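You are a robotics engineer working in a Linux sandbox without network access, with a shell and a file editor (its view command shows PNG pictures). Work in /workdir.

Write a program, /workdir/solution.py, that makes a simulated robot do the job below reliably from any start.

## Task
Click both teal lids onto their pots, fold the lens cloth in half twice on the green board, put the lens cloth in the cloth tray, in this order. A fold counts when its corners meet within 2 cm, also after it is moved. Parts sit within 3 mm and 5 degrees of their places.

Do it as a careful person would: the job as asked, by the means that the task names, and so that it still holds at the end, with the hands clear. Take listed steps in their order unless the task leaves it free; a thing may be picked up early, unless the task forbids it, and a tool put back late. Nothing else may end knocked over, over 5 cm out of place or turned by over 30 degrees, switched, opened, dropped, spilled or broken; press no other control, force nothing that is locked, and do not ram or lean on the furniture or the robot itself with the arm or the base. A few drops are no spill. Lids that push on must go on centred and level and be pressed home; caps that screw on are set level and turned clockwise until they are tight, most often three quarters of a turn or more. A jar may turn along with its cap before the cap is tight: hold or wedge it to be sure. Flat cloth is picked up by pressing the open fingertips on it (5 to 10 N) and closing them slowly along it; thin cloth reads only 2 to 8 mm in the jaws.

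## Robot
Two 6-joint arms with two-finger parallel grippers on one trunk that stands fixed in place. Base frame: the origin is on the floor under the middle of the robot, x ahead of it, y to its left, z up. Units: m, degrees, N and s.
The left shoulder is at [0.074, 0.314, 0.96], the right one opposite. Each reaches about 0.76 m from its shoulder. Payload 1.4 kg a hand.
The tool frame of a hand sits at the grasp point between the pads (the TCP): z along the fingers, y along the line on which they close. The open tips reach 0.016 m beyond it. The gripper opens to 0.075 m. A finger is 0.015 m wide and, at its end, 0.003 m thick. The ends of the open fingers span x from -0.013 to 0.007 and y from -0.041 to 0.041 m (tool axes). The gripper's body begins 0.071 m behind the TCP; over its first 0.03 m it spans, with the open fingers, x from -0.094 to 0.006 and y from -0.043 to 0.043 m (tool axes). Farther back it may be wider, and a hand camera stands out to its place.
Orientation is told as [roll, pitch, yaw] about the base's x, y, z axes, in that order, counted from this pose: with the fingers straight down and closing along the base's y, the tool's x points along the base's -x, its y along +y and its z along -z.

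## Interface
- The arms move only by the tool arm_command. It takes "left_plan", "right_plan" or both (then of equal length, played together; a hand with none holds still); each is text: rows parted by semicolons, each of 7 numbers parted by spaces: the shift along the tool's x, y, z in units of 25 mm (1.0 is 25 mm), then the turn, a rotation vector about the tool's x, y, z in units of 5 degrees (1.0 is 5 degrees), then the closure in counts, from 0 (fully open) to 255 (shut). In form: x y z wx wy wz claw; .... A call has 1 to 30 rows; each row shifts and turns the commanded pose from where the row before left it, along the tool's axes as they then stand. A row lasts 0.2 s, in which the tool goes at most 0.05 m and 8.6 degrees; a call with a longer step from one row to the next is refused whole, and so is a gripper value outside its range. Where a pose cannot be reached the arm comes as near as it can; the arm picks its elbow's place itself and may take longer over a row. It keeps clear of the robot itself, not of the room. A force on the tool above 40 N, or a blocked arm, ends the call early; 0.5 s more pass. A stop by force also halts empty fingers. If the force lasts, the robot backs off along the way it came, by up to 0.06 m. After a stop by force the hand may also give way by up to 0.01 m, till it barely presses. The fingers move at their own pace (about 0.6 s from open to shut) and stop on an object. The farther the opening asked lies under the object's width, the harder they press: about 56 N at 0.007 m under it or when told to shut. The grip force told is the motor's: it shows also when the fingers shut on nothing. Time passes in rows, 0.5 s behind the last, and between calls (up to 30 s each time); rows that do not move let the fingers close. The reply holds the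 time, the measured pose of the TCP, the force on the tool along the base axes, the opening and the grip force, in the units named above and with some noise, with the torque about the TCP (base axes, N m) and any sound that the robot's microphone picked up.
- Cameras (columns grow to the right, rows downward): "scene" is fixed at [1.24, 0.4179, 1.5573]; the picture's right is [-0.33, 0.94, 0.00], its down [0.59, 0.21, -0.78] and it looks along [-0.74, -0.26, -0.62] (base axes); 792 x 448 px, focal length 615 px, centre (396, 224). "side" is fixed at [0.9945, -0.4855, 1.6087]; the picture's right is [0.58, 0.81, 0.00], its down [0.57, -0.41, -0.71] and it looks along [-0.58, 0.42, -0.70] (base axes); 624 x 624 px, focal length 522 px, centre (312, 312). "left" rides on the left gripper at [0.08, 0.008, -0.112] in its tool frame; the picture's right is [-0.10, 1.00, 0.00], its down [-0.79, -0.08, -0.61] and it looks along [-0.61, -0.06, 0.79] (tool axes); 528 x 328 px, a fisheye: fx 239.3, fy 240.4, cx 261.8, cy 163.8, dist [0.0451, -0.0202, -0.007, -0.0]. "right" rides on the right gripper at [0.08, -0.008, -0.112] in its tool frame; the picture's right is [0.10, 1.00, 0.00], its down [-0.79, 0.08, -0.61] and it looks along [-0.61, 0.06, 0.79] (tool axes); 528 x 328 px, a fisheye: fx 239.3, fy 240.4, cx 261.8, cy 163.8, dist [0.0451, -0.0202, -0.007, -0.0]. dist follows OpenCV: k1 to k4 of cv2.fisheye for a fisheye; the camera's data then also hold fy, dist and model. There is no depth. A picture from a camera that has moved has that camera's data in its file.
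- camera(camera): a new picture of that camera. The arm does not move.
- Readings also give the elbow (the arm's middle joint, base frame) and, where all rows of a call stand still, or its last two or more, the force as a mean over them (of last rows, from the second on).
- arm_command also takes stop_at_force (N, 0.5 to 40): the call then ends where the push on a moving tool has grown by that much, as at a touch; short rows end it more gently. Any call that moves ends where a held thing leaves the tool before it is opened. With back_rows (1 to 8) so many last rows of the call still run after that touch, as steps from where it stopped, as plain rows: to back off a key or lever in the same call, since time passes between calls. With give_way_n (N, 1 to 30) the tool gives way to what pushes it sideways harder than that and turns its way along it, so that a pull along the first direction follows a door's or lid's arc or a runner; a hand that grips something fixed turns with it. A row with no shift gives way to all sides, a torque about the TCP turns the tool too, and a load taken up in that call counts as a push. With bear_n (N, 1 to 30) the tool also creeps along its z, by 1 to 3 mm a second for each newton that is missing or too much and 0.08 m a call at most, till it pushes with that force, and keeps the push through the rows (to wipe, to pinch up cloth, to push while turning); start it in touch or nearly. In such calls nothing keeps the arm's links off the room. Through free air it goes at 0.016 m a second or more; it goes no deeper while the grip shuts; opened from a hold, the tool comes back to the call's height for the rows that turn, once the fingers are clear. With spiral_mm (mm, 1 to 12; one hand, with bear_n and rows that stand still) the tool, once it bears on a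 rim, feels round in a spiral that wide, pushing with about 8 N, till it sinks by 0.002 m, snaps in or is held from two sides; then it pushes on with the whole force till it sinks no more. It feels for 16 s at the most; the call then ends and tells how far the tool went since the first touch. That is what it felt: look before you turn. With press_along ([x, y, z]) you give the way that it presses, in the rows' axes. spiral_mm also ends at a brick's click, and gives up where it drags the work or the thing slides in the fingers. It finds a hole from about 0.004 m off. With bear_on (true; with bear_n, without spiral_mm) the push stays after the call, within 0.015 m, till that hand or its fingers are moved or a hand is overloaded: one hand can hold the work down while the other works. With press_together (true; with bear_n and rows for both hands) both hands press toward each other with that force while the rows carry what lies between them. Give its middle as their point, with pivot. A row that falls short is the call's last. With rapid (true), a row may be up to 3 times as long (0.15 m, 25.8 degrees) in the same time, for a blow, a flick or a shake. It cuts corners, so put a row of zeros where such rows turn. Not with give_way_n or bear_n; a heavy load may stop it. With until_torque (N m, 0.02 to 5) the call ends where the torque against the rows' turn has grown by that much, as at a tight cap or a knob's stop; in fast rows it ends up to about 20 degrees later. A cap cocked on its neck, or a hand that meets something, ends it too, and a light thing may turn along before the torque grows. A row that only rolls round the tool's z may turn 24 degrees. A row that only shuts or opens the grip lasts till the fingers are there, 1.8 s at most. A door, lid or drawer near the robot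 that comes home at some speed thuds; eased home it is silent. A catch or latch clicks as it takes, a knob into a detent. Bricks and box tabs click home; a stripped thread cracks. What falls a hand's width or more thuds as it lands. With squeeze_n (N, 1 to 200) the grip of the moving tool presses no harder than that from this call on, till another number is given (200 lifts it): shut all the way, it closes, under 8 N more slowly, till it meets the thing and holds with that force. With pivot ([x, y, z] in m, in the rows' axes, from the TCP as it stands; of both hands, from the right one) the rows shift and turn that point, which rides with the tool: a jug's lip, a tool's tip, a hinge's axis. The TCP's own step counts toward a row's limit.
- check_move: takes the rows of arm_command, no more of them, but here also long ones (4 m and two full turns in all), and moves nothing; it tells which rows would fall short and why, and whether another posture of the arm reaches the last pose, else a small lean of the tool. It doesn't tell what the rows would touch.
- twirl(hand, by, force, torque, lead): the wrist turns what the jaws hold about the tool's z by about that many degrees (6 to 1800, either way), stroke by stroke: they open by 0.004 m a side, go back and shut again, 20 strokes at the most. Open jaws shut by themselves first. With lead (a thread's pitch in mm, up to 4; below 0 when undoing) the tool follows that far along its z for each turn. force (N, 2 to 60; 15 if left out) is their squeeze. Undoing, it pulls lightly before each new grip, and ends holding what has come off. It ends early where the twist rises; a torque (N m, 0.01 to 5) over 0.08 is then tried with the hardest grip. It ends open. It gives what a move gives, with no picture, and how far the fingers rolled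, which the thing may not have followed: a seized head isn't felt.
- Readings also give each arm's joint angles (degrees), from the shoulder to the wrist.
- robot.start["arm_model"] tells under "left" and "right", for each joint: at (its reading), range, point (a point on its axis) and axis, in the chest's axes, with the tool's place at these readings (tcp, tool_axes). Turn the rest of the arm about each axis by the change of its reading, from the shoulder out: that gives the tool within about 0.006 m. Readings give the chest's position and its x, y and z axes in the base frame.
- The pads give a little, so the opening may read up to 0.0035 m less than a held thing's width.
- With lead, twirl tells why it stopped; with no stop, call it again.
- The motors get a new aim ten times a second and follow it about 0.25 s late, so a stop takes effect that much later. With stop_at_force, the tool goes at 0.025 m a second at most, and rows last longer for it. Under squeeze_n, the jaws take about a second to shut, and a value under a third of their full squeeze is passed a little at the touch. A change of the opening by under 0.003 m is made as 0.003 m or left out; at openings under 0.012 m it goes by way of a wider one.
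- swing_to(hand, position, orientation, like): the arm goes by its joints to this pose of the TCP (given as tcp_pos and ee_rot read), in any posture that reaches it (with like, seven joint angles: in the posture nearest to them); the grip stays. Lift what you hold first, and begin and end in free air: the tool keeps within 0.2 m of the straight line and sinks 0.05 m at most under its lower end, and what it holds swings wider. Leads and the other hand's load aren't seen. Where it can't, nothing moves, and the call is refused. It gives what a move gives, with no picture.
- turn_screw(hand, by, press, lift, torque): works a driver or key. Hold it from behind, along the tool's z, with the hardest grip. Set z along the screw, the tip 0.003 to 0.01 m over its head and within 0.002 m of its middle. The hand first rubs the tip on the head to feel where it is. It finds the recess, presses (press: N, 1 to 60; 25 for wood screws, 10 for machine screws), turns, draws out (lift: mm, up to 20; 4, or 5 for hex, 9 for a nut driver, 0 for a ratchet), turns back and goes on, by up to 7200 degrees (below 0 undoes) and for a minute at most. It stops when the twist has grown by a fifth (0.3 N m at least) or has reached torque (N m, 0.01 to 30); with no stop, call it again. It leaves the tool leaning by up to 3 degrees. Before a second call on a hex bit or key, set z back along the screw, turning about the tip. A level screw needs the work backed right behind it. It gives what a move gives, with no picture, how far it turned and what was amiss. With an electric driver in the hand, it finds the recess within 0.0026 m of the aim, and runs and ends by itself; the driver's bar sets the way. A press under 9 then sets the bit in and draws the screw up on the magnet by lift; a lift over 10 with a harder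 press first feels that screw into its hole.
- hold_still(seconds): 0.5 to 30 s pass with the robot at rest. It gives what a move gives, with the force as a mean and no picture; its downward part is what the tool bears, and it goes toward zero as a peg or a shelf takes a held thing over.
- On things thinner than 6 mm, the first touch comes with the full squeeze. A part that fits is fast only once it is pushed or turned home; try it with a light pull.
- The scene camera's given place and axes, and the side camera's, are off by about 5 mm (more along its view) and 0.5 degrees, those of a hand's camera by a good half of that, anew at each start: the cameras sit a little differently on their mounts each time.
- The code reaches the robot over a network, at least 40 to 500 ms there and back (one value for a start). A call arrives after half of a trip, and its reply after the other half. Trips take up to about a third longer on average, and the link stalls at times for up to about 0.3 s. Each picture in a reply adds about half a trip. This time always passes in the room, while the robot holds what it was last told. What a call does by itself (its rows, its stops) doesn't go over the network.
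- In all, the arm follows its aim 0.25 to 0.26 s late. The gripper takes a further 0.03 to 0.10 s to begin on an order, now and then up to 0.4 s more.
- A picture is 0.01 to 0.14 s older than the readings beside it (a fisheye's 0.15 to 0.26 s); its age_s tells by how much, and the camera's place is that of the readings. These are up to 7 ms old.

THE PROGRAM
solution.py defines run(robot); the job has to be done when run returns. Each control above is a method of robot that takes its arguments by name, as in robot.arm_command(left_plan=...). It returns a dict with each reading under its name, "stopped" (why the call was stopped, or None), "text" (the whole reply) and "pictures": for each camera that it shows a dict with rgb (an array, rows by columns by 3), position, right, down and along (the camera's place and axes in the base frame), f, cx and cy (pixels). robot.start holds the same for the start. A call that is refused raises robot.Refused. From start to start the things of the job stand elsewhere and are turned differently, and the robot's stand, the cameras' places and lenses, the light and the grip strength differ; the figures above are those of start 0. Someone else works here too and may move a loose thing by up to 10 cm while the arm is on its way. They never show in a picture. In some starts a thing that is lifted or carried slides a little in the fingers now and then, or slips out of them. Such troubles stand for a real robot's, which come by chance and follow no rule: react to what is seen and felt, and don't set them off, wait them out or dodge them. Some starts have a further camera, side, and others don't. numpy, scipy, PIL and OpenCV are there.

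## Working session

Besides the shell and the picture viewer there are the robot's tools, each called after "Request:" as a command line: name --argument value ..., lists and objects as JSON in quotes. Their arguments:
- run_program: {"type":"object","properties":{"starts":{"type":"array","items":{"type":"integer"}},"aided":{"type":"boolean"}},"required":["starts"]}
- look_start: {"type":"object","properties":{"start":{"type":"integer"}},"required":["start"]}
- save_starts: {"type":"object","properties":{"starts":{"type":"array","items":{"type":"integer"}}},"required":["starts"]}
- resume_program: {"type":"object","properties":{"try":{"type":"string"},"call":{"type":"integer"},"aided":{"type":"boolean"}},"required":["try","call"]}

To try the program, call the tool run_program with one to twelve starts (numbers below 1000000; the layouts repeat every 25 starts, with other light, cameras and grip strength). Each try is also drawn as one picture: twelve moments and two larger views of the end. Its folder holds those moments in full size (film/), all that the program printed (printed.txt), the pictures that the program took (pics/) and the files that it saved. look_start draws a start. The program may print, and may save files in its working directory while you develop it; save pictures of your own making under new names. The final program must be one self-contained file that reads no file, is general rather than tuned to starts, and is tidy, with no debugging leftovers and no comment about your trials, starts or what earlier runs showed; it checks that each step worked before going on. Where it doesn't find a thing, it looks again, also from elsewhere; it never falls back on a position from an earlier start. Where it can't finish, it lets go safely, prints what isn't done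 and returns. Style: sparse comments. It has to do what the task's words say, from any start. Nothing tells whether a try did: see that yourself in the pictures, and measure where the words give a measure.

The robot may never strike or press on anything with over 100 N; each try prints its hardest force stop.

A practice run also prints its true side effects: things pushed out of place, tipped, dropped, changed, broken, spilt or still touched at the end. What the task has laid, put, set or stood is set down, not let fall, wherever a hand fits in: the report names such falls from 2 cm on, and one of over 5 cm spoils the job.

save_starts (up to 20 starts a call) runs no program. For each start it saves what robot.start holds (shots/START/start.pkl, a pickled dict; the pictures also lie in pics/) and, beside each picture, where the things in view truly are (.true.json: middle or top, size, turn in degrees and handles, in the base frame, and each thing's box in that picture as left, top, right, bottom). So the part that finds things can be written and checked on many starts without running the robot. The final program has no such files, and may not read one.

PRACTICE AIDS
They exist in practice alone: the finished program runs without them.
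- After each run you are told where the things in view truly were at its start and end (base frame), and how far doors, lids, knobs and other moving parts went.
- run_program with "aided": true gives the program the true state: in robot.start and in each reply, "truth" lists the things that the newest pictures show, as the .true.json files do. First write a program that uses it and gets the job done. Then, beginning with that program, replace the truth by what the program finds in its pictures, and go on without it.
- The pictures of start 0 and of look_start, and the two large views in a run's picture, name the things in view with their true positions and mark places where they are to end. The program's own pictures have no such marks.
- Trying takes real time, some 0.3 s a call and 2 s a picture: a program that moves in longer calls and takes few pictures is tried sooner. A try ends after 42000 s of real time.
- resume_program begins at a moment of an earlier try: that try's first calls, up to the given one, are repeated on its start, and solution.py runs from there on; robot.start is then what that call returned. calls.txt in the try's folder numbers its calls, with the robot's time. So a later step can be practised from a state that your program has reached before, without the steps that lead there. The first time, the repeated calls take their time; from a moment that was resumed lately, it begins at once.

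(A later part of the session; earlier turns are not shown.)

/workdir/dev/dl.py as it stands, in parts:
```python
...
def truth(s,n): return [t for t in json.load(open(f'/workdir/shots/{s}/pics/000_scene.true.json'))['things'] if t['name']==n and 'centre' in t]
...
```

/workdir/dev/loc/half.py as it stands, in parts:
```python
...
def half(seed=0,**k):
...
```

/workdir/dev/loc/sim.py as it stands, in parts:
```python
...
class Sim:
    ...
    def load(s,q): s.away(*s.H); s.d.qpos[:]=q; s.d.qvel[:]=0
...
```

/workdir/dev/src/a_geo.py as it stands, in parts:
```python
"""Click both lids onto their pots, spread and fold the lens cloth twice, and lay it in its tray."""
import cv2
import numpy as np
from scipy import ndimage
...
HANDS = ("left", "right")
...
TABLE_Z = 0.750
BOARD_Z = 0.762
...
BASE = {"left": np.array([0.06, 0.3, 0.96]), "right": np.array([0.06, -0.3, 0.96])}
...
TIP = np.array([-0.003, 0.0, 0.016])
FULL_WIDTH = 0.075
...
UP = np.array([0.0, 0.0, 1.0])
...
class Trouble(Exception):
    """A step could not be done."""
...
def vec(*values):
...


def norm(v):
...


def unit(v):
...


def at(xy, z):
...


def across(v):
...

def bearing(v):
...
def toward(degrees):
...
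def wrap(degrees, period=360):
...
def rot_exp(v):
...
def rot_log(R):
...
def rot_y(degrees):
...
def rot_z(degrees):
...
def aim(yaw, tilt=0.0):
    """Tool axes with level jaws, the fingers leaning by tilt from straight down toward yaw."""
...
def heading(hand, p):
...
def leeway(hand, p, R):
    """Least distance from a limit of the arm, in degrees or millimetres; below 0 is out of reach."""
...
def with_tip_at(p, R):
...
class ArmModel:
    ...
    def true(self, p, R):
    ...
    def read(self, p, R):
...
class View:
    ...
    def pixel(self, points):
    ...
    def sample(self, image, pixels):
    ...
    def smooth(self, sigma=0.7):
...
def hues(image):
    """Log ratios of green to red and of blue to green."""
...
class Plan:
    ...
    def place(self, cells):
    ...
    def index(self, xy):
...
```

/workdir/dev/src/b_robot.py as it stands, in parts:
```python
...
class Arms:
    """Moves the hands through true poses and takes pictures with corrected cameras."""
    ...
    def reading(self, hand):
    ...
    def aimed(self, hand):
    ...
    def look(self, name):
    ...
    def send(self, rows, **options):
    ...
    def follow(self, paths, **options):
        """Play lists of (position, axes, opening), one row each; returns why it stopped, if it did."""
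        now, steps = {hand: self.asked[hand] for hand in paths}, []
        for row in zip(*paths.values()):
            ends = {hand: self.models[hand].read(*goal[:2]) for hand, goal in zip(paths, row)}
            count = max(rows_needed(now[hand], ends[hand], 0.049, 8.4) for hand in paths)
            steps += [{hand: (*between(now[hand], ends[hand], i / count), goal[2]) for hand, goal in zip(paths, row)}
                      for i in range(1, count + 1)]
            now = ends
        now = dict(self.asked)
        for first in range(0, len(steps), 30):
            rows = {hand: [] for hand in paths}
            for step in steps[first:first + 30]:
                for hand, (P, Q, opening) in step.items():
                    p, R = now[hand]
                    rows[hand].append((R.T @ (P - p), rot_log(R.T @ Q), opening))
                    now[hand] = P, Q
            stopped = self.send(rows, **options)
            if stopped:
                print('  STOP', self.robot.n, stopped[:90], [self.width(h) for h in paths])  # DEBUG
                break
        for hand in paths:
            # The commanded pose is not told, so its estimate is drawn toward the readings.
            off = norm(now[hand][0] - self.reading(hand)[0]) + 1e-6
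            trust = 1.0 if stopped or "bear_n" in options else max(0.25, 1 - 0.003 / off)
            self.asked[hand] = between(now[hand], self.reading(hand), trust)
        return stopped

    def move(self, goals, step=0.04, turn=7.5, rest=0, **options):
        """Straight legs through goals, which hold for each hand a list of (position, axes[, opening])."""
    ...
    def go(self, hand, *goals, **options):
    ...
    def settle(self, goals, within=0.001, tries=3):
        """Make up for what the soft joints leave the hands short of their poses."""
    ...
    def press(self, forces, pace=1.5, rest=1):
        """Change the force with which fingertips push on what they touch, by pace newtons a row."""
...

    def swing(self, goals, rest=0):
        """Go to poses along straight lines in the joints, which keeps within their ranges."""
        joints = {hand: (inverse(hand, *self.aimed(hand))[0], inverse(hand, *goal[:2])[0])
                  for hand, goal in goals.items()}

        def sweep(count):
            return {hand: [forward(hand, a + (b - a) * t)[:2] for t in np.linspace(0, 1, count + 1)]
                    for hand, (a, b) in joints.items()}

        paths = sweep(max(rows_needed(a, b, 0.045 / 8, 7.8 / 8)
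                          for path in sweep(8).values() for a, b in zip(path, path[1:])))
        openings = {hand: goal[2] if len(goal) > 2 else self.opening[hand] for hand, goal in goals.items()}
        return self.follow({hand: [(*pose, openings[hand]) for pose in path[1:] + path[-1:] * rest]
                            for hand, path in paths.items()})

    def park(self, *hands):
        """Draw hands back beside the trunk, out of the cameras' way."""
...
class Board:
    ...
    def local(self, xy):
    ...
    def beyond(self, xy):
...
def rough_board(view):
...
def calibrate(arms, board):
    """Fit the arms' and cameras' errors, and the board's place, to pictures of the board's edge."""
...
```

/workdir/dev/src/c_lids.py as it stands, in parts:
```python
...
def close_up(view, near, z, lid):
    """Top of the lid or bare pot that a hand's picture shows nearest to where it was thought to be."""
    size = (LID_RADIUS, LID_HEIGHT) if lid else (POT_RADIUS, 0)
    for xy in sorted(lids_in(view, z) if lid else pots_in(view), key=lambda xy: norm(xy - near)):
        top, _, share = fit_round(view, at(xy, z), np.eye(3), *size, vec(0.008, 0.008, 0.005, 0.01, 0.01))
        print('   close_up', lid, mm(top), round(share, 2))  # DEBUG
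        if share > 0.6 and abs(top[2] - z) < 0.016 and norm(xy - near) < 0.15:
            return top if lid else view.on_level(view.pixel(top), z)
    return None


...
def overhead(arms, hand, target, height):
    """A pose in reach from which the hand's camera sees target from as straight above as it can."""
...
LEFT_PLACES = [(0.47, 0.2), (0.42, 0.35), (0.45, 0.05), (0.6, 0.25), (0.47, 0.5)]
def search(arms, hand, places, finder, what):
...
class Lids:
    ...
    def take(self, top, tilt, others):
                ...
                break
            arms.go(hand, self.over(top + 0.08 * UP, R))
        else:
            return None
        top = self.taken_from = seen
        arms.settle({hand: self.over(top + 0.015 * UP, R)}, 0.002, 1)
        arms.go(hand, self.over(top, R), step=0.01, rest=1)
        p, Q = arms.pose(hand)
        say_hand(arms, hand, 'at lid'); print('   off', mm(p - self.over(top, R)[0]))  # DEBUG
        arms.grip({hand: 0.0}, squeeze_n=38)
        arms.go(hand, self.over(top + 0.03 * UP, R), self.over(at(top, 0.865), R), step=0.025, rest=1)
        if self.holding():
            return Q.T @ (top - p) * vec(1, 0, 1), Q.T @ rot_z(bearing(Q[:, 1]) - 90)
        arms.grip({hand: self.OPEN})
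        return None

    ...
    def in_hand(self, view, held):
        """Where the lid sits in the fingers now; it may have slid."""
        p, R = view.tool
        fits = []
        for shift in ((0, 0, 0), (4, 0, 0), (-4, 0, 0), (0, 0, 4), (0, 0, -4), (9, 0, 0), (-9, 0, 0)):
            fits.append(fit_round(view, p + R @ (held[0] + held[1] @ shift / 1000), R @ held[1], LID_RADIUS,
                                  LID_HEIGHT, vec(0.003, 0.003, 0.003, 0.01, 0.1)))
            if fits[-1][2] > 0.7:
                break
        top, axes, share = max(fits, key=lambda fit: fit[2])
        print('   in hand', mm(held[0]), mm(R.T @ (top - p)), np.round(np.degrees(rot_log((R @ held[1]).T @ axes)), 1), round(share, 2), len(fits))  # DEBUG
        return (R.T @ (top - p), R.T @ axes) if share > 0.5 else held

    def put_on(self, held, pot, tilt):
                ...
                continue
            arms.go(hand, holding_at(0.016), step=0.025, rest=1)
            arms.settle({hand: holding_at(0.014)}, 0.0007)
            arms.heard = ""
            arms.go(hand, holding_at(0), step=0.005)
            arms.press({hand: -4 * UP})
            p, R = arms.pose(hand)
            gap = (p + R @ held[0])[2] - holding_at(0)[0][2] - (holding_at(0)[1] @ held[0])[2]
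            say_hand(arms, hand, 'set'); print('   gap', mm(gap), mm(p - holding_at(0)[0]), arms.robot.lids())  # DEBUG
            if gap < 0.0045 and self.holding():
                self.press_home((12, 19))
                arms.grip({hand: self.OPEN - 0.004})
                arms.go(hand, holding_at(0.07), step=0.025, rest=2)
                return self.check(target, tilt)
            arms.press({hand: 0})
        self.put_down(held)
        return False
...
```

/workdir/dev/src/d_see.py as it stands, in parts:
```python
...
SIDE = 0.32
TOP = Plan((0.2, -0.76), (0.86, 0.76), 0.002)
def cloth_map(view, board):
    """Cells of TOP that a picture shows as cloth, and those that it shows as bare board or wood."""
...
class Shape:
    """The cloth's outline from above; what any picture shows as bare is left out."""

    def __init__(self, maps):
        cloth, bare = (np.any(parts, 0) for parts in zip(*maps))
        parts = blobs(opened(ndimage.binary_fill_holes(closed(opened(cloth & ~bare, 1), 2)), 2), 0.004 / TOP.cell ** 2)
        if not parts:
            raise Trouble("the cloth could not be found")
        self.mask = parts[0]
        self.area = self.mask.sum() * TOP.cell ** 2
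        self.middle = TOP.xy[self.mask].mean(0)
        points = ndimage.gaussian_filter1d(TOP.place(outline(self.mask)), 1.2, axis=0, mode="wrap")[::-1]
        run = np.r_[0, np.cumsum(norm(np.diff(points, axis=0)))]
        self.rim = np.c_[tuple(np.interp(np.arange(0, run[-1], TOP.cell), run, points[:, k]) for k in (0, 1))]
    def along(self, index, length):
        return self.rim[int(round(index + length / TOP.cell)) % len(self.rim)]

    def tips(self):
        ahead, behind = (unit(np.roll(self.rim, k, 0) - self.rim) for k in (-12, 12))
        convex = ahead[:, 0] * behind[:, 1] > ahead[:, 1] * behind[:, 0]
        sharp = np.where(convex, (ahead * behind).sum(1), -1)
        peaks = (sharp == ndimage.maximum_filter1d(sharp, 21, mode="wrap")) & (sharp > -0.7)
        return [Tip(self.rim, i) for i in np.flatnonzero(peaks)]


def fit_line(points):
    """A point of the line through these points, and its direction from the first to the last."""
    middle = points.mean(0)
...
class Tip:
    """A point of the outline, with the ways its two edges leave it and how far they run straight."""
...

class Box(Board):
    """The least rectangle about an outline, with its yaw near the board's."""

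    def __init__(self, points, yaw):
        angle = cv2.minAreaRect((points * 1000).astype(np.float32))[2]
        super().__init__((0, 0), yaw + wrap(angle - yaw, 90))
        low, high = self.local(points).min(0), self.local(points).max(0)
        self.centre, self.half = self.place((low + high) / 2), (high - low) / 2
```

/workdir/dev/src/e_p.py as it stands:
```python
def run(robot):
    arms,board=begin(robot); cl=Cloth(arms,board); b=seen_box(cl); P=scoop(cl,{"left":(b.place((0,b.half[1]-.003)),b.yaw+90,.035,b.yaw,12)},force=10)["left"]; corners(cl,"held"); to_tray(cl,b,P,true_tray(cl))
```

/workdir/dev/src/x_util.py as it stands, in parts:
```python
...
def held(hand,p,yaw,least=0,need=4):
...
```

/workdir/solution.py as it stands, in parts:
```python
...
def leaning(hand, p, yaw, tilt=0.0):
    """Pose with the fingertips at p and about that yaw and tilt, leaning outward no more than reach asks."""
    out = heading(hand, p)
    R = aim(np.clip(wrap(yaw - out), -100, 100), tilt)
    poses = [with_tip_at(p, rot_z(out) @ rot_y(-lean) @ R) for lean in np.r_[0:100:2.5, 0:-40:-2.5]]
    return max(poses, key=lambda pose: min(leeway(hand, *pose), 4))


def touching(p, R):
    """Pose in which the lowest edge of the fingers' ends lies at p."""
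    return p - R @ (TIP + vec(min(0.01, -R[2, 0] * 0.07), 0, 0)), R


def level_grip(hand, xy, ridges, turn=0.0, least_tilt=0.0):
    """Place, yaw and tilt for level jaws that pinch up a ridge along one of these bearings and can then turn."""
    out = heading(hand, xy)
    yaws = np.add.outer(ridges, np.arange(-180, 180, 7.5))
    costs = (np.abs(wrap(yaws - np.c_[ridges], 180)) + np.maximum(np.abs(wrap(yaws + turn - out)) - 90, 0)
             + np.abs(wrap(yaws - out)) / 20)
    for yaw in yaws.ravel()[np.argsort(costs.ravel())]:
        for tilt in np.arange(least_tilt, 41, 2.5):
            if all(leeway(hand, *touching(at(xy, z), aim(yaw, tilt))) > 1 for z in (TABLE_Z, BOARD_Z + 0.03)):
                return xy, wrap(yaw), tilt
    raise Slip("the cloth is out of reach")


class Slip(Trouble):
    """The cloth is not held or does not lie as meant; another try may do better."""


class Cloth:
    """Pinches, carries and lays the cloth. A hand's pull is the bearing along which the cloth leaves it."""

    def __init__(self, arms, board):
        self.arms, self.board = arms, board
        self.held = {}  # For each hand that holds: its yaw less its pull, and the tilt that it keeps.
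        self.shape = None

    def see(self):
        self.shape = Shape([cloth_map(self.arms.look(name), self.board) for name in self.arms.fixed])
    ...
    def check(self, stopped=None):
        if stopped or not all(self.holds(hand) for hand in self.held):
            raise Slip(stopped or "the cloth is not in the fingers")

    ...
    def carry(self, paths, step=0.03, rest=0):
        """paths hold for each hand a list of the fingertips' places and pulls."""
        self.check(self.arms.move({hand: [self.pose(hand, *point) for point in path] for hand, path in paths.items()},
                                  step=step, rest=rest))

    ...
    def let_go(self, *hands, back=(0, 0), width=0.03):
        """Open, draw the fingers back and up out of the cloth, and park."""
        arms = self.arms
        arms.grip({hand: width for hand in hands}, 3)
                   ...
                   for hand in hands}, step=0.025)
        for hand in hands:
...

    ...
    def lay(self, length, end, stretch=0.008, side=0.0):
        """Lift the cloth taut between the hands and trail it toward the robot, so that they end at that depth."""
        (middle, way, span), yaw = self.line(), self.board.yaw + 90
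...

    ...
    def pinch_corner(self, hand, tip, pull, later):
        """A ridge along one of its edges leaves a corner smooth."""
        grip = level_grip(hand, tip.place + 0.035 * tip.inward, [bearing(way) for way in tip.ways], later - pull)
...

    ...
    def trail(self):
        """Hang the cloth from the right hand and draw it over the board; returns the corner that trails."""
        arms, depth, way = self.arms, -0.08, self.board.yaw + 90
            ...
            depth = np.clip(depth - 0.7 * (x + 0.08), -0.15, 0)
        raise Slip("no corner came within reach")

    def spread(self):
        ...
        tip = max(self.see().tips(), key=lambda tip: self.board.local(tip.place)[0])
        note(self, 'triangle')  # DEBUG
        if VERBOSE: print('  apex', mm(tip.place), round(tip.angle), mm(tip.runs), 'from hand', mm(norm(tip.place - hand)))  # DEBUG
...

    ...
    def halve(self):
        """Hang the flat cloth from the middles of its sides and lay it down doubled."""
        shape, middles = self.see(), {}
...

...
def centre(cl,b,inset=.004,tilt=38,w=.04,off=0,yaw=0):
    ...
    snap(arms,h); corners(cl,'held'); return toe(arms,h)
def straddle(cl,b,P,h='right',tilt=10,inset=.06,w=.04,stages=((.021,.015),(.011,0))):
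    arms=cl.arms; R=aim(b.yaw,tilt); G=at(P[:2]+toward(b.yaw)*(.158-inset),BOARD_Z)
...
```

```bash
cd /workdir/dev; cp src/f_cloth.py src/f_old2.py; cp src/d_see.py src/d_old2.py; cp src/dbg.py src/dbg_old2.py
python3 - <<'EOF'
import re
s=open('src/d_see.py').read()
s=s.replace('''    """The cloth's outline from above; what any picture shows as bare is left out."""

    def __init__(self, maps):
        cloth, bare = (np.any(parts, 0) for parts in zip(*maps))
''','''    """The cloth's outline from above; what any picture shows as bare is left out, and what none shows is as before."""

    def __init__(self, maps, before=None):
        cloth, bare = (np.any(parts, 0) for parts in zip(*maps))
        if before is not None:
            cloth |= before.mask
''')
s=s.replace('''for k in (0, 1))]
    def along''','''for k in (0, 1))]

    def along''')
s=s.replace('''        return [Tip(self.rim, i) for i in np.flatnonzero(peaks)]
''','''        return [Tip(self.rim, i) for i in np.flatnonzero(peaks)]

    def farthest(self, way):
        return max(self.tips(), key=lambda tip: tip.place @ toward(way))
''')
s=s[:s.index('class Box(Board):')]+'''class Box(Board):
    """The rectangle that fits most of an outline, with its yaw near the given one."""

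    def __init__(self, rim, yaw):
        angle = cv2.minAreaRect((rim * 1000).astype(np.float32))[2]
        super().__init__((0, 0), yaw + wrap(angle - yaw, 90))
        low, high = self.local(rim).min(0), self.local(rim).max(0)

        def misses(x):
            self.centre, self.half, self.yaw = x[:2], x[2:4], 300 * x[4]
            return self.beyond(rim)

        guess = np.r_[self.place((low + high) / 2), (high - low) / 2 - 0.003, self.yaw / 300]
        self.ragged = np.quantile(np.abs(misses(least_squares(misses, guess, loss="soft_l1", f_scale=0.001).x)), 0.9)
        self.rim = self.local(rim)

    def span(self, axis, part):
        """Size along an axis, measured that part of the way out along the other."""
        near = self.rim[np.abs(self.rim[:, 1 - axis] - part * self.half[1 - axis]) < 0.02, axis]
        return np.median(near[near > 0]) - np.median(near[near < 0]) if (near > 0).any() and (near < 0).any() else 0.0
'''
open('src/d_see.py','w').write(s)
EOF
cat > src/f_cloth.py <<'EOF'


# ---------------------------------------------------------------- handling the cloth

class Slip(Trouble):
    """The cloth is not held or does not lie as meant; another try may do better."""


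def leaning(hand, p, yaw, tilt=0.0):
    """Pose with the fingertips at p and about that yaw and tilt, leaning outward no more than reach asks."""
    out = heading(hand, p)
    R = aim(np.clip(wrap(yaw - out), -100, 100), tilt)
    poses = [with_tip_at(p, rot_z(out) @ rot_y(-lean) @ R) for lean in np.r_[0:100:2.5, 0:-40:-2.5]]
    return max(poses, key=lambda pose: min(leeway(hand, *pose), 4))


def touching(p, R):
    """Pose in which the lowest edge of the fingers' ends lies at p."""
    return p - R @ (TIP + vec(min(0.01, -R[2, 0] * 0.07), 0, 0)), R


def least_tilt(hand, xy, yaw, least=0.0):
    for tilt in np.arange(least, 41, 2.5):
        if all(leeway(hand, *touching(at(xy, z), aim(yaw, tilt))) > 1 for z in (TABLE_Z, BOARD_Z + 0.03)):
            return tilt
    return np.inf


def level_grip(hand, xy, ridges, turn=0.0):
    """Place, yaw and tilt for level jaws that pinch up a ridge along one of these bearings and can then turn."""
    out = heading(hand, xy)
    yaws = np.add.outer(ridges, np.arange(-180, 180, 7.5))
    costs = (np.abs(wrap(yaws - np.c_[ridges], 180)) + np.maximum(np.abs(wrap(yaws + turn - out)) - 90, 0)
             + np.abs(wrap(yaws - out)) / 20)
    for yaw in yaws.ravel()[np.argsort(costs.ravel())]:
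        if least_tilt(hand, xy, yaw) < 45:
            return xy, wrap(yaw), least_tilt(hand, xy, yaw)
    raise Slip("the cloth is out of reach")


class Handling:
    """Pinches, carries and lays the cloth. A hand's pull is the bearing along which the cloth leaves it."""

    def __init__(self, arms, board):
        self.arms, self.board = arms, board
        self.held = {}  # For each hand that holds, its yaw less its pull.
        self.shape = None

    def see(self, hand=None):
        """The outline in the scene camera's picture, and in one that a free hand takes from above."""
        arms = self.arms
        maps = [cloth_map(arms.look("scene"), self.board)]
        self.shape = Shape(maps)
        if hand:
            arms.swing({hand: overhead(arms, hand, at(self.shape.middle, BOARD_Z), 0.3)}, rest=2)
            self.shape = Shape(maps + [cloth_map(arms.look(hand), self.board)])
        return self.shape

    def see_again(self, hand):
        return Shape([cloth_map(self.arms.look(hand), self.board)], self.shape)

    def spot(self, x, y, height):
        return at(self.board.place((x, y)), BOARD_Z + height)

    def holds(self, hand):
        return self.arms.width(hand) > 0.0005

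    def check(self, stopped=None):
        if stopped or not all(self.holds(hand) for hand in self.held):
            raise Slip(stopped or "the cloth is not in the fingers")

    def toe(self, hand):
        p, R = self.arms.pose(hand)
        return p + R @ (TIP + vec(0.01, 0, 0))

    def shut(self, hands, force):
        """Press the open fingertips on the cloth and close them slowly."""
        arms = self.arms
        for rows in (5, 1, 1):
            arms.press({hand: -force * UP for hand in hands}, pace=2)
            if not arms.grip({hand: 0.0 for hand in hands}, rows, squeeze_n=200):
                break
            arms.opening.update({hand: arms.width(hand) for hand in hands})
        arms.relax(*hands)

    def pinch(self, grips, marks, pulls, width=0.04):
        """grips hold for each hand the place, yaw and tilt of its jaws, and marks the corner that the place goes by."""
        arms, shifts = self.arms, {hand: np.zeros(2) for hand in grips}

        def above(rise):
            return {hand: touching(at(xy + shifts[hand], self.board.height(xy) + rise), aim(yaw, tilt))
                    for hand, (xy, yaw, tilt) in grips.items()}

        for force in (7, 10, 13):
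            self.check(arms.swing({hand: (*leaning(hand, at(xy, BOARD_Z + 0.08), yaw, tilt), width)
                                   for hand, (xy, yaw, tilt) in grips.items()}, rest=2))
            for hand in grips:
                shifts[hand] = min((tip.place - marks[hand] for tip in self.see_again(hand).tips()), key=norm)
                if norm(shifts[hand]) > 0.025:
                    log(self, 'moved', hand, mm(shifts[hand]))  # DEBUG
                    raise Slip("the cloth is not where it was")
            self.check(arms.move({hand: [pose] for hand, pose in above(0.018).items()}, step=0.03, rest=1))
            arms.settle(above(0.015), 0.0015, 2)
            arms.move({hand: [pose] for hand, pose in above(0.003).items()}, step=0.008)
            self.shut(grips, force)
            offs = {h: mm(arms.pose(h)[0] - above(0)[h][0]) for h in grips}  # DEBUG
            arms.move({hand: [pose] for hand, pose in above(0.025).items()}, step=0.012, rest=1)
            for h in grips: log(self, 'pinch', h[0], 'yaw', round(grips[h][1]), 'tilt', grips[h][2], 'shift', mm(shifts[h]), 'off', offs[h], 'w', arms.width(h))  # DEBUG
            self.held.update({hand: yaw - pulls[hand] for hand, (_, yaw, _) in grips.items() if self.holds(hand)})
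            grips = {hand: grip for hand, grip in grips.items() if hand not in self.held}
            if not grips:
                return
        raise Slip("the cloth would not be pinched up")

    def pull(self, hand):
        return bearing(self.arms.aimed(hand)[1][:, 1]) - 90 - self.held[hand]

    def pose(self, hand, p, pull):
        return leaning(hand, p, pull + self.held[hand])

    def carry(self, paths, step=0.03, rest=0):
        """paths hold for each hand a list of the fingertips' places and pulls."""
        self.check(self.arms.move({hand: [self.pose(hand, *point) for point in path] for hand, path in paths.items()},
                                  step=step, rest=rest))

    def let_go(self, *hands, back=(0, 0), width=0.03):
        """Open, draw the fingers back and up out of the cloth, and park."""
        arms = self.arms
        arms.grip({hand: width for hand in hands}, 3)
        arms.move({hand: [self.pose(hand, arms.tip(hand) + at(back, rise), self.pull(hand)) for rise in (0.015, 0.08)]
                   for hand in hands}, step=0.025)
        for hand in hands:
            del self.held[hand]
        arms.park(*hands)

    def set_down(self):
        """Lower whatever is still held onto the bench, and clear the hands."""
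        arms = self.arms
        self.held = {hand: 0.0 for hand in HANDS if arms.opening[hand] == 0 and self.holds(hand)}
        for hand in HANDS:
            if hand not in self.held:
                p, R = arms.aimed(hand)
                arms.go(hand, (p, R, 0.03), (at(p, max(p[2], 0.87)), R))
                arms.park(hand)
        if len(self.held) == 1:
            hand, = self.held
            if arms.tip(hand)[2] > BOARD_Z + 0.06:
                arms.go(hand, *(self.pose(hand, p, self.pull(hand)) for p in (
                    at(arms.tip(hand), 1.15), self.spot(-0.04, 0.1, 0.36), self.spot(-0.08, -0.08, 0.03))), step=0.03)
        if self.held:
            arms.move({hand: [self.pose(hand, at(arms.tip(hand), BOARD_Z + 0.012), self.pull(hand))]
                       for hand in self.held}, step=0.02)
            self.let_go(*self.held)

    def lay(self, length, end, stretch=0.008):
        """Lift the cloth taut between the hands and trail it toward the robot, so that they end at that depth."""
        left, right = self.arms.tip("left"), self.arms.tip("right")
        middle, way, yaw = (left + right) / 2, bearing(left - right), self.board.yaw + 90
        height = length + 0.03
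        far = min(end + 1.3 * height, 0.17)

        def taut(path):
            return {hand: [(p + sense * at(toward(line), 0) * (norm(left - right) + stretch) / 2, line + 90 + 90 * sense)
                           for p, line in path] for hand, sense in (("left", 1), ("right", -1))}

        self.carry(taut([(middle + 0.25 * length * UP, way), (middle + 0.75 * length * UP, way + 0.3 * wrap(yaw - way)),
                         (self.spot((far + end) / 2, 0, height + 0.01), yaw), (self.spot(far, 0, height), yaw)]), rest=3)
        self.carry(taut([(self.spot(far + (end - far) * t, 0, height + (0.01 - height) * t), yaw)
                         for t in (0.25, 0.5, 0.75, 1)]), rest=1)

    def drape(self, hand, yaw, end, end_yaw, clear):
        """Hang the folded cloth from one hand and trail it to the left, rolling the hand down after it."""
        arms, here, way = self.arms, self.toe(hand), at(toward(end_yaw + 90), 0)
        length, run = 0.185, 0.25

        def rolled(p, roll):
            return with_tip_at(p, rot_exp(-np.radians(roll) * at(toward(end_yaw), 0)) @ aim(end_yaw, 15))

        roll = max(range(32, -1, -4), key=lambda roll: min(leeway(hand, *rolled(end + 0.01 * UP, roll)), 4))
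        start = end - run * way + length * UP
        self.check(arms.go(hand, *(leaning(hand, at(here, BOARD_Z + z), yaw, 15) for z in (0.04, 0.11, clear)),
                           *(leaning(hand, p, end_yaw, 15) for p in (at(start, BOARD_Z + clear), start)),
                           step=0.03, rest=3))
        note(self, 'hang')  # DEBUG
        path = [rolled(start + (end - start) * t, roll * t) for t in (0.25, 0.5, 0.75, 1)]
        self.check(arms.go(hand, *path, step=0.03, rest=1))
        note(self, 'laid', 'roll', roll)  # DEBUG
        arms.grip({hand: 0.012}, 3)
        del self.held[hand]
        out = end - 0.035 * path[-1][1][:, 2]
        arms.go(hand, rolled(out, roll), step=0.012)
        arms.go(hand, rolled(out + 0.06 * UP, roll / 2))
        arms.park(hand)


class Cloth(Handling):
    """Spreads the cloth, folds it twice and lays it in the tray; what goes wrong is begun anew."""

    def run(self, tries=8):
        for _ in range(tries):
            try:
                self.spread()
                self.halve()
                self.quarter()
                self.put_away()
                return
            except Slip as slip:
                note(self, 'SLIP', slip)  # DEBUG
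                self.set_down()
                if self.arms.robot.t > LIMIT: return  # DEBUG
        raise Trouble("the cloth would not fold neatly")

    # ------------------------------------------------------------ spreading

    def pinch_corner(self, hand, tip, pull, later):
        """A ridge along one of its edges leaves a corner smooth."""
        grip = level_grip(hand, tip.place + 0.033 * tip.inward, [bearing(way) for way in tip.ways], later - pull)
        self.pinch({hand: grip}, {hand: tip.place}, {hand: pull})

    def pinch_edge(self, tip):
        """Held a little way from a corner, the cloth will hang askew."""
        side = int(np.argmax(tip.runs))
        sense, length = 1 - 2 * side, np.clip(tip.runs[side] - 0.01, 0.08, 0.1)
        way = tip.ways[side]
        pull = bearing(way) + sense * 50
        grip = level_grip("right", tip.place + length * way + 0.027 * sense * across(way), [pull], 90 - pull)
        self.pinch({"right": grip}, {"right": tip.place}, {"right": pull})

    def trail(self, length):
        """Hang the cloth from the right hand and draw it over the board; returns the corner that trails."""
        arms, depth, way = self.arms, -0.06, self.board.yaw + 90
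        first = 0.14 + np.clip(-0.12 - self.board.centre[1], 0, 0.06)
        for _ in range(3):
            here, pull, start = arms.tip("right"), self.pull("right"), self.spot(depth, first, length + 0.06)
            self.carry({"right": [(at(here + (start - here) * t, z), pull)
                                  for t, z in ((0, 0.88), (0.15, 1.05), (0.4, start[2]))]})
            self.check(arms.swing({"right": self.pose("right", start, way)}, rest=3))
            self.carry({"right": [(self.spot(depth, first - y * (length + 0.05), 0.02 + z * length), way) for y, z in (
                (0, 1), (0.15, 0.88), (0.4, 0.7), (0.6, 0.48), (0.8, 0.25), (1, 0))]}, rest=1)
            tip = self.see().farthest(way)
            note(self, 'trail', tipinfo(self, tip, 'right'))  # DEBUG
            x = self.board.local(tip.place)[0]
            if x > -0.15 and norm(tip.place - BASE["left"][:2]) < 0.62:
                return tip
            depth = np.clip(depth - 0.7 * (x + 0.07), -0.15, 0.02)
        raise Slip("no corner came within reach")

    def spread(self):
        """Each hanging brings out a further corner, till the hands hold two that are neighbours."""
        arms = self.arms
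        tip = min(self.see("right").tips(), key=lambda tip: norm(tip.place) + max(abs(tip.angle - 90) - 12, 0) / 100)
        note(self, 'first', tipinfo(self, tip))  # DEBUG
        self.pinch_corner("right", tip, bearing(tip.inward), 90)
        tip = self.trail(0.43)
        self.let_go("right")
        self.pinch_edge(tip)
        tip = self.trail(0.35)
        if norm(tip.place - arms.tip("right")[:2]) < 0.27:
            raise Slip("the cloth hangs bunched")
        self.pinch_corner("left", tip, bearing(arms.tip("right")[:2] - tip.place), -90)
        self.lay(0.24, -0.17, 0.012)
        self.let_go("right")
        tip = self.see().farthest(self.board.yaw)
        note(self, 'triangle', tipinfo(self, tip, 'left'))  # DEBUG
        self.pinch_corner("right", tip, bearing(arms.tip("left")[:2] - tip.place), 90)
        self.lay(0.29, -0.18)
        self.let_go(*HANDS)

    # ------------------------------------------------------------ folding

    def halve(self):
        """Hang the flat cloth from the middles of its sides and lay it down doubled."""
        shape, middles = self.see(), {}
        corners = {hand: shape.farthest(self.board.yaw + sense * 45) for hand, sense in zip(HANDS, (1, -1))}
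        for (hand, tip), sense in zip(corners.items(), (1, -1)):
            rim = [shape.along(tip.index, sense * length) for length in np.arange(0.1, 0.3, TOP.cell)]
            middles[hand] = min(rim, key=lambda p: abs(norm(p - tip.place) - SIDE / 2))
        line = middles["left"] - middles["right"]
        note(self, 'flat', 'area', round(shape.area / SIDE ** 2, 2), 'across', mm(norm(line)), mm(norm(corners['left'].place - corners['right'].place)), *[tipinfo(self, t) for t in corners.values()])  # DEBUG
        if shape.area < 0.68 * SIDE ** 2 or norm(line) < 0.28 or any(
                abs(tip.angle - 90) > 15 or min(tip.runs) < 0.15 for tip in corners.values()):
            raise Slip("the cloth did not spread flat")
        way = bearing(line)
        self.pinch({hand: level_grip(hand, middles[hand] - sense * 0.023 * unit(line), [way], self.board.yaw + 90 - way)
                    for hand, sense in zip(HANDS, (1, -1))}, {hand: tip.place for hand, tip in corners.items()},
                   {"left": way + 180, "right": way}, 0.045)
        self.lay(0.14, np.clip(0.375 - self.board.centre[0], -0.135, -0.06))
        self.let_go(*HANDS, back=-0.04 * toward(self.board.yaw), width=0.018)

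    def edge_gap(self, hand, out):
        """How far beyond the toe of the touching fingers the cloth ends, along that bearing."""
        view, ahead, beside = self.arms.look(hand), np.arange(-0.02, 0.035, 0.00025), np.arange(-0.012, 0.013, 0.004)
        points = self.toe(hand) + beside[:, None, None] * at(toward(out + 90), 0) + ahead[:, None] * at(toward(out), 0)
        green = view.sample(hues(view.smooth(0.6))[0], view.pixel(points))
        level = (np.median(green[:, :12]) + np.median(green[:, -12:])) / 2
        return np.median(ahead[np.cumsum(green - level, 1).argmin(1)])

    def land(self, hand, p, R):
        arms = self.arms
        arms.go(hand, touching(p + 0.008 * UP, R), step=0.012)
        arms.settle({hand: touching(p + 0.007 * UP, R)}, 0.0008)
        arms.go(hand, touching(p, R), step=0.005)
        arms.press({hand: -3 * UP})

    def pinch_crease(self, hand, box):
        """Right at the crease the fingers catch both layers; anywhere else they take the upper one alone."""
        arms, R, out = self.arms, aim(box.yaw, 10), at(toward(box.yaw), 0)
        spot = at(box.place((0.005 - box.half[0], 0)), BOARD_Z + 0.005)
        for inset, force in ((0.003, 8), (0.002, 11), (0.005, 11), (0.001, 13)):
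            arms.go(hand, (*touching(spot + 0.025 * UP, R), 0.045))
            for _ in range(3):
                self.land(hand, spot, R)
                off = self.edge_gap(hand, box.yaw + 180) - inset
                log(self, 'crease gap', round(1000 * (off + inset), 1), mm(self.toe(hand) - spot))  # DEBUG
                if abs(off) < 0.0015:
                    break
                spot = spot + out * ((self.toe(hand) - spot) @ out - off)
                arms.relax(hand)
                arms.go(hand, touching(self.toe(hand) + 0.012 * UP, R), step=0.01)
            self.shut([hand], force)
            log(self, 'crease w', arms.width(hand))  # DEBUG
            if self.holds(hand):
                return self.toe(hand)
            arms.go(hand, touching(self.toe(hand) + 0.02 * UP, R), step=0.01)
        raise Slip("the crease would not be pinched up")

    def quarter(self):
        """Raise a ridge of both layers across the doubled cloth, hang it from that, and lay it down."""
        arms = self.arms
        box = Box(self.see().rim, self.board.yaw)
        note(self, 'half', boxinfo(self, box))  # DEBUG
        hand = "left" if least_tilt("left", box.place((0.02, 0)), box.yaw, 10) <= 20 else "right"
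        arms.swing({hand: (*leaning(hand, at(box.place((-0.07, 0)), BOARD_Z + 0.09), box.yaw, 10), 0.045)}, rest=2)
        box = Box(self.see_again(hand).rim, self.board.yaw)
        log(self, hand, boxinfo(self, box))  # DEBUG
        if np.abs(2 * box.half - (SIDE / 2, SIDE)).max() > 0.018 or box.ragged > 0.012:
            raise Slip("the first fold is uneven")
        crease, R = at(self.pinch_crease(hand, box), BOARD_Z), aim(box.yaw, 10)
        arms.go(hand, touching(crease + 0.085 * UP, R), step=0.015, rest=1)
        arms.go(hand, touching(crease + 0.008 * UP, R), step=0.015)
        arms.grip({hand: 0.014}, 2)
        arms.go(hand, touching(crease + 0.07 * UP, R), step=0.02, rest=1)
        note(self, 'primed')  # DEBUG
        ridge = crease + 0.098 * at(toward(box.yaw), 0)
        R = aim(box.yaw, min(least_tilt(hand, ridge, box.yaw, 10), 30))
        arms.go(hand, (*touching(ridge + 0.07 * UP, R), 0.04), touching(ridge + 0.04 * UP, R), rest=1)
        arms.settle({hand: touching(ridge + 0.035 * UP, R)}, 0.001, 2)
        arms.look(hand)  # DEBUG
        for height, opening in ((0.021, 0.015), (0.011, 0.0)):
            arms.go(hand, touching(ridge + height * UP, R), step=0.006, rest=1)
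            arms.grip({hand: opening}, 3, squeeze_n=200)
        self.held[hand] = 0.0
        note(self, 'straddle', mm(self.toe(hand) - ridge), cams=[hand])  # DEBUG
        if arms.width(hand) < 0.0025:
            raise Slip("only one layer was caught")
        x = max(-0.05, 0.4 - self.board.centre[0])
        y = next((y for y in np.arange(0.04, 0.12, 0.02)
                  if least_tilt("left", self.board.place((x - 0.02, y - 0.012)), self.board.yaw) <= 25), 0.12)
        self.drape(hand, box.yaw, self.spot(x, y, 0.012), self.board.yaw, 0.21)

    # ------------------------------------------------------------ putting away

    def scoop(self, box):
        """The outer finger sweeps the folded edge, with all its layers, against the inner one, which stays."""
        arms, hand, out, still = self.arms, "left", at(toward(box.yaw + 90), 0), np.zeros(3)
        middle, width = at(box.place((0, box.half[1] - 0.014)), BOARD_Z), 0.047
        R = aim(box.yaw, min(least_tilt(hand, middle, box.yaw, 10), 40))
        arms.go(hand, (*touching(middle + 0.025 * UP, R), width), rest=1)
        arms.settle({hand: touching(middle + 0.02 * UP, R)}, 0.0015, 2)
        arms.go(hand, touching(middle + 0.003 * UP, R), step=0.008)
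        arms.press({hand: -10 * UP}, pace=2)
        inner = arms.tip(hand) @ out - arms.width(hand) / 2
        lag = 0.005
        for opening in (0.036, 0.025, 0.014, 0.0):
            shift = arms.asked[hand][1].T @ out * (-(arms.opening[hand] - opening) / 2 - lag)
            if arms.send({hand: [(shift, still, arms.opening[hand]), (still, still, opening)]}, squeeze_n=200):
                arms.press({hand: -10 * UP}, pace=2)
            lag = 0.8 * np.clip(arms.tip(hand) @ out - arms.width(hand) / 2 - inner, -0.005, 0.005)
        arms.grip({hand: 0.0})
        arms.relax(hand)
        self.held[hand] = 0.0
        note(self, 'scoop', mm(self.toe(hand) - middle), cams=[hand])  # DEBUG

    def put_away(self):
        arms, hand = self.arms, "left"
        tray = search(arms, hand, LEFT_PLACES[::-1], find_tray, "the cloth tray")
        box = Box(self.see(hand).rim, self.board.yaw)
        note(self, 'quarter', boxinfo(self, box))  # DEBUG
        closeups(self, box)  # DEBUG
        arms.swing({hand: (*leaning(hand, at(box.place((0, 0.065)), BOARD_Z + 0.08), box.yaw, 10), 0.047)}, rest=2)
        box = Box(self.see_again(hand).rim, self.board.yaw)
        log(self, boxinfo(self, box))  # DEBUG
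        if np.abs(2 * box.half - SIDE / 2).max() > 0.03 or box.ragged > 0.016:
            raise Slip("the second fold is uneven")
        self.scoop(box)
        self.check()
        self.drape(hand, box.yaw, at(tray.place((0.01, 0.045)), tray.floor + 0.014), tray.yaw, 0.26)
        box = Box(self.see(hand).rim, tray.yaw)
        note(self, 'tray', boxinfo(self, box), 'in tray', mm(tray.local(box.centre)))  # DEBUG
        closeups(self, box)  # DEBUG
        arms.park(hand)
EOF
python3 - <<'EOF'
s=open('/workdir/dev/src/b_robot.py').read()
s=s.replace('''    def swing(self, goals''','''    def relax(self, *hands):
        self.press({hand: 0 for hand in hands}, pace=4, rest=0)
        self.asked.update({hand: self.reading(hand) for hand in hands})

    def swing(self, goals''')
old=s[s.index("        now = dict(self.asked)\n        for first"):s.index("        for hand in paths:\n            # The commanded")]
new='''        now, stopped = dict(self.asked), None
        while steps and not stopped:
            rows = {hand: [] for hand in paths}
            for step in steps[:30]:
                for hand, (P, Q, opening) in step.items():
                    p, R = now[hand]
                    rows[hand].append((R.T @ (P - p), rot_log(R.T @ Q), opening))
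                    now[hand] = P, Q
            stopped, done = self.send(rows, **options), 30
            if stopped: self.robot.say('STOP', stopped[:90], [self.width(h) for h in paths])  # DEBUG
            if stopped and "left the tool" in stopped and all(self.width(hand) > 0.0005 for hand in paths):
                # Only a loose fold of cloth has dropped out of the jaws.
                stopped, done, now = None, int(re.search(r"\\d+", stopped)[0]), dict(self.asked)
                rest = {hand: [(*self.models[hand].true(*step[hand][:2]), step[hand][2]) for step in steps[max(done - 1, 1):]]
                        for hand in paths}
                return self.follow(rest, **options)
            steps = steps[done:]
'''
new='''        now, stopped = dict(self.asked), None
        for first in range(0, len(steps), 30):
            rows = {hand: [] for hand in paths}
            for step in steps[first:first + 30]:
                for hand, (P, Q, opening) in step.items():
                    p, R = now[hand]
                    rows[hand].append((R.T @ (P - p), rot_log(R.T @ Q), opening))
                    now[hand] = P, Q
            stopped = self.send(rows, **options)
            if stopped: self.robot.say('STOP', stopped[:90], [self.width(h) for h in paths])  # DEBUG
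            if stopped and "left the tool" in stopped and all(self.width(hand) > 0.0005 for hand in paths):
                # Only a loose fold has dropped out of the jaws.
                rest = steps[first + max(int(re.search(r"\\d+", stopped)[0]) - 1, 1):]
                return self.follow({hand: [(*self.models[hand].true(*step[hand][:2]), step[hand][2]) for step in rest]
                                    for hand in paths}, **options)
            if stopped:
                break
'''
s=s.replace(old,new)
open('/workdir/dev/src/b_robot.py','w').write(s)
s=open('/workdir/dev/src/a_geo.py').read()
s=s.replace('import cv2\n','import re\n\nimport cv2\n',1)
open('/workdir/dev/src/a_geo.py','w').write(s)
EOF
cat > src/dbg.py <<'EOF'

import json as _json, pickle as _pickle, os as _os
LIMIT=520
class Spy:
    """Development only: logs calls, keeps the truth and the pictures."""
    def __init__(s,robot):
        s.r=robot; s.start=robot.start; s.Refused=robot.Refused; s.n=0; s.f=open('log.jsonl','w'); s.g=open('notes.txt','w'); s.truth={}; s.keep(robot.start); s.t=robot.start.get('time',0); s.p=open('pics.pkl','wb')
    def keep(s,r):
        new={}
        for t in r.get('truth') or []:
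            if 'centre' in t: new.setdefault(t['name'],[]).append(t)
        s.truth.update(new)
    def say(s,*a): print(f'[{s.n}] t{round(s.t)}',*a,file=s.g,flush=True)
    def __getattr__(s,name):
        def f(**k):
            r=getattr(s.r,name)(**k); s.n+=1; s.keep(r); s.t=r.get('time',s.t)
            d={a:b for a,b in r.items() if a not in('pictures','text','truth')}; d['n']=s.n; d['call']=name
            d['args']={a:(b if not a.endswith('_plan') else b.count(';')+1) for a,b in k.items()}
            d['truth']=[t for n in('lens cloth','teal lid','lens pad holder','green board','cloth tray') for t in s.truth.get(n,[])]
            s.f.write(_json.dumps(d,default=lambda o:np.asarray(o).tolist())+'\n'); s.f.flush()
            return r
        return f
    def lids(s): return [(mm(l['centre']),l['tilt']) for l in s.truth.get('teal lid',[])]
_look=Arms.look
def _keeping(arms,name):
    v=_look(arms,name); spy=arms.robot; d=dict(v.__dict__); d['rgb']=cv2.imencode('.jpg',v.rgb[...,::-1],[cv2.IMWRITE_JPEG_QUALITY,97,cv2.IMWRITE_JPEG_SAMPLING_FACTOR,cv2.IMWRITE_JPEG_SAMPLING_FACTOR_444])[1]
    _pickle.dump((spy.n,name,d),spy.p); spy.p.flush(); return v
Arms.look=_keeping
def mm(v): return np.round(np.asarray(v)*1000).astype(int).tolist()
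def cloth_truth(spy): return (spy.truth.get('lens cloth') or [None])[0]
def say_hand(arms,h,t=''):
    r=arms.reply; arms.robot.say(t,h,'tip',mm(arms.tip(h)),'F',r.get(h+'_mean force',r[h+'_force']),'w',r[h+'_width'],r['stopped'] or '')
def log(cl,*a): cl.arms.robot.say('  ',*a)
def tipinfo(cl,tip,hand=None):
    c=cloth_truth(cl.arms.robot); s=f'tip{mm(cl.board.local(tip.place))} a{round(tip.angle)} runs{mm(tip.runs)}'
    if c: d=norm(true_corners(cl)[:,:2]-cl.board.local(tip.place)); s+=f' c{d.argmin()}:{mm(d.min())}'
    return s+(f' dist{mm(norm(tip.place-cl.arms.tip(hand)[:2]))}' if hand else '')
def boxinfo(cl,b): return f'box{mm(2*b.half)} at{mm(cl.board.local(b.centre))} yaw{b.yaw-cl.board.yaw:.0f} rag{mm(b.ragged)} wx{mm([b.span(0,k) for k in(.6,-.6)])} wy{mm([b.span(1,k) for k in(.6,-.6)])}'
def true_corners(cl):
    spy=cl.arms.robot; P=np.array(cloth_truth(spy)['own_corners']); t=(spy.truth.get('green board') or [None])[0]; B=Board(t['centre'][:2],cl.board.yaw) if t else cl.board
    return np.c_[B.local(P),P[:,2]-BOARD_Z]
def note(cl,t,*more,cams=('scene',)):
    a=cl.arms; spy=a.robot
    if t in('hang','laid','primed','SLIP','straddle','scoop'):
        for c in cams: a.look(c)
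    c=cloth_truth(spy); x=''
    if c:
        P=true_corners(cl); k=np.argsort(P[:,1]); x=f"{mm(P[:,:2])}"
        if t in('half','primed','straddle'): x=f'pairs {mm(P[k[2]]-P[k[3]])} {mm(P[k[0]]-P[k[1]])} span {mm(P[k[2:],1].mean()-P[k[:2],1].mean())}'
        if t in('quarter','tray','hang','laid','scoop'): x=f'GAP {mm(norm(P[:,None]-P[None]).max())} rel {mm(P[:,:2]-P[:,:2].mean(0))}'
        x+=f" open {c['lies_open']} top {mm(c['top_z']-BOARD_Z)}"
    spy.say(t,*more,x,*[f'{h[0]}:w{a.width(h)}' for h in cl.held])
def closeups(cl,b):
    a=cl.arms; K=at(b.place(b.half*(1,-1)),BOARD_Z)
    for z in(.13,): a.swing({'left':(*overhead(a,'left',K,z+.05),.075)},rest=2); a.look('left'); log(cl,'closeup')
def save_cal(arms,board,key):
    _os.makedirs('/workdir/dev/cal',exist_ok=True)
    _pickle.dump(({h:(m.errors,m.mount) for h,m in arms.models.items()},arms.fixed_poses,board.centre,board.yaw),open(f'/workdir/dev/cal/{key}.pkl','wb'))
def run_key(): return _os.path.basename(_os.getcwd()).split('start')[1].split('_')[0]
def load_cal(robot):
    sh=_pickle.load(open(f'/workdir/shots/{run_key()}/start.pkl','rb'))
    keep=robot.start; robot.start=sh; arms=Arms(robot); robot.start=keep
    if 'left_tcp_pos' not in keep: keep=robot.hold_still(seconds=0.5)
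    arms.reply=keep; arms.asked={h:arms.reading(h) for h in HANDS}; arms.opening={h:(0.0 if keep[h+'_finger_force']>3 else min(FULL_WIDTH,arms.width(h))) for h in HANDS}
    m,arms.fixed_poses,c,y=_pickle.load(open(f'/workdir/dev/cal/{run_key()}.pkl','rb'))
    for h in HANDS: arms.models[h].errors,arms.models[h].mount=m[h]
    return arms,Board(c,y)
def begin(robot):
    spy=Spy(robot)
    if _os.path.exists(f'/workdir/dev/cal/{run_key()}.pkl'):
        arms,board=load_cal(spy)
        if spy.start.get('time',1)==0: arms.park(*HANDS)
    else:
        arms=Arms(spy); board=rough_board(arms.look('scene')); arms.park(*HANDS); board,ok=calibrate(arms,board); spy.say('calibrated',ok); save_cal(arms,board,run_key())
    _pickle.dump((board.centre,board.yaw),open('board.pkl','wb'))
    return arms,board
EOF
sed -i "s/print('   close_up', lid, mm(top), round(share, 2))  # DEBUG/pass  # DEBUG/; s/print('   in hand'/self.arms.robot.say('   in hand'/; s/; print('   off'/; arms.robot.say('   off'/; s/; print('   gap'/; arms.robot.say('   gap'/" src/c_lids.py; sed -i '/pass  # DEBUG/d' src/c_lids.py
cat > x <<'EOF'
#!/bin/bash
cd /workdir/dev; printf 'def run(robot):\n    global LIMIT\n    arms,board=begin(robot); cl=Cloth(arms,board); %s\n' "$1" > src/e_p.py; ./b $2 e_p.py
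EOF
./x 'Lids(arms,board).run(); arms.park("left"); arms.look("scene"); arms.robot.say("lids",arms.robot.lids()); LIMIT=arms.robot.t+200; cl.run()'; python3 -m pyflakes ../solution.py 2>/dev/null | head; python3 -c "import cv2; print(cv2.__version__, cv2.IMWRITE_JPEG_SAMPLING_FACTOR_444)"
```

```text
built
4.12.0 1118481
```

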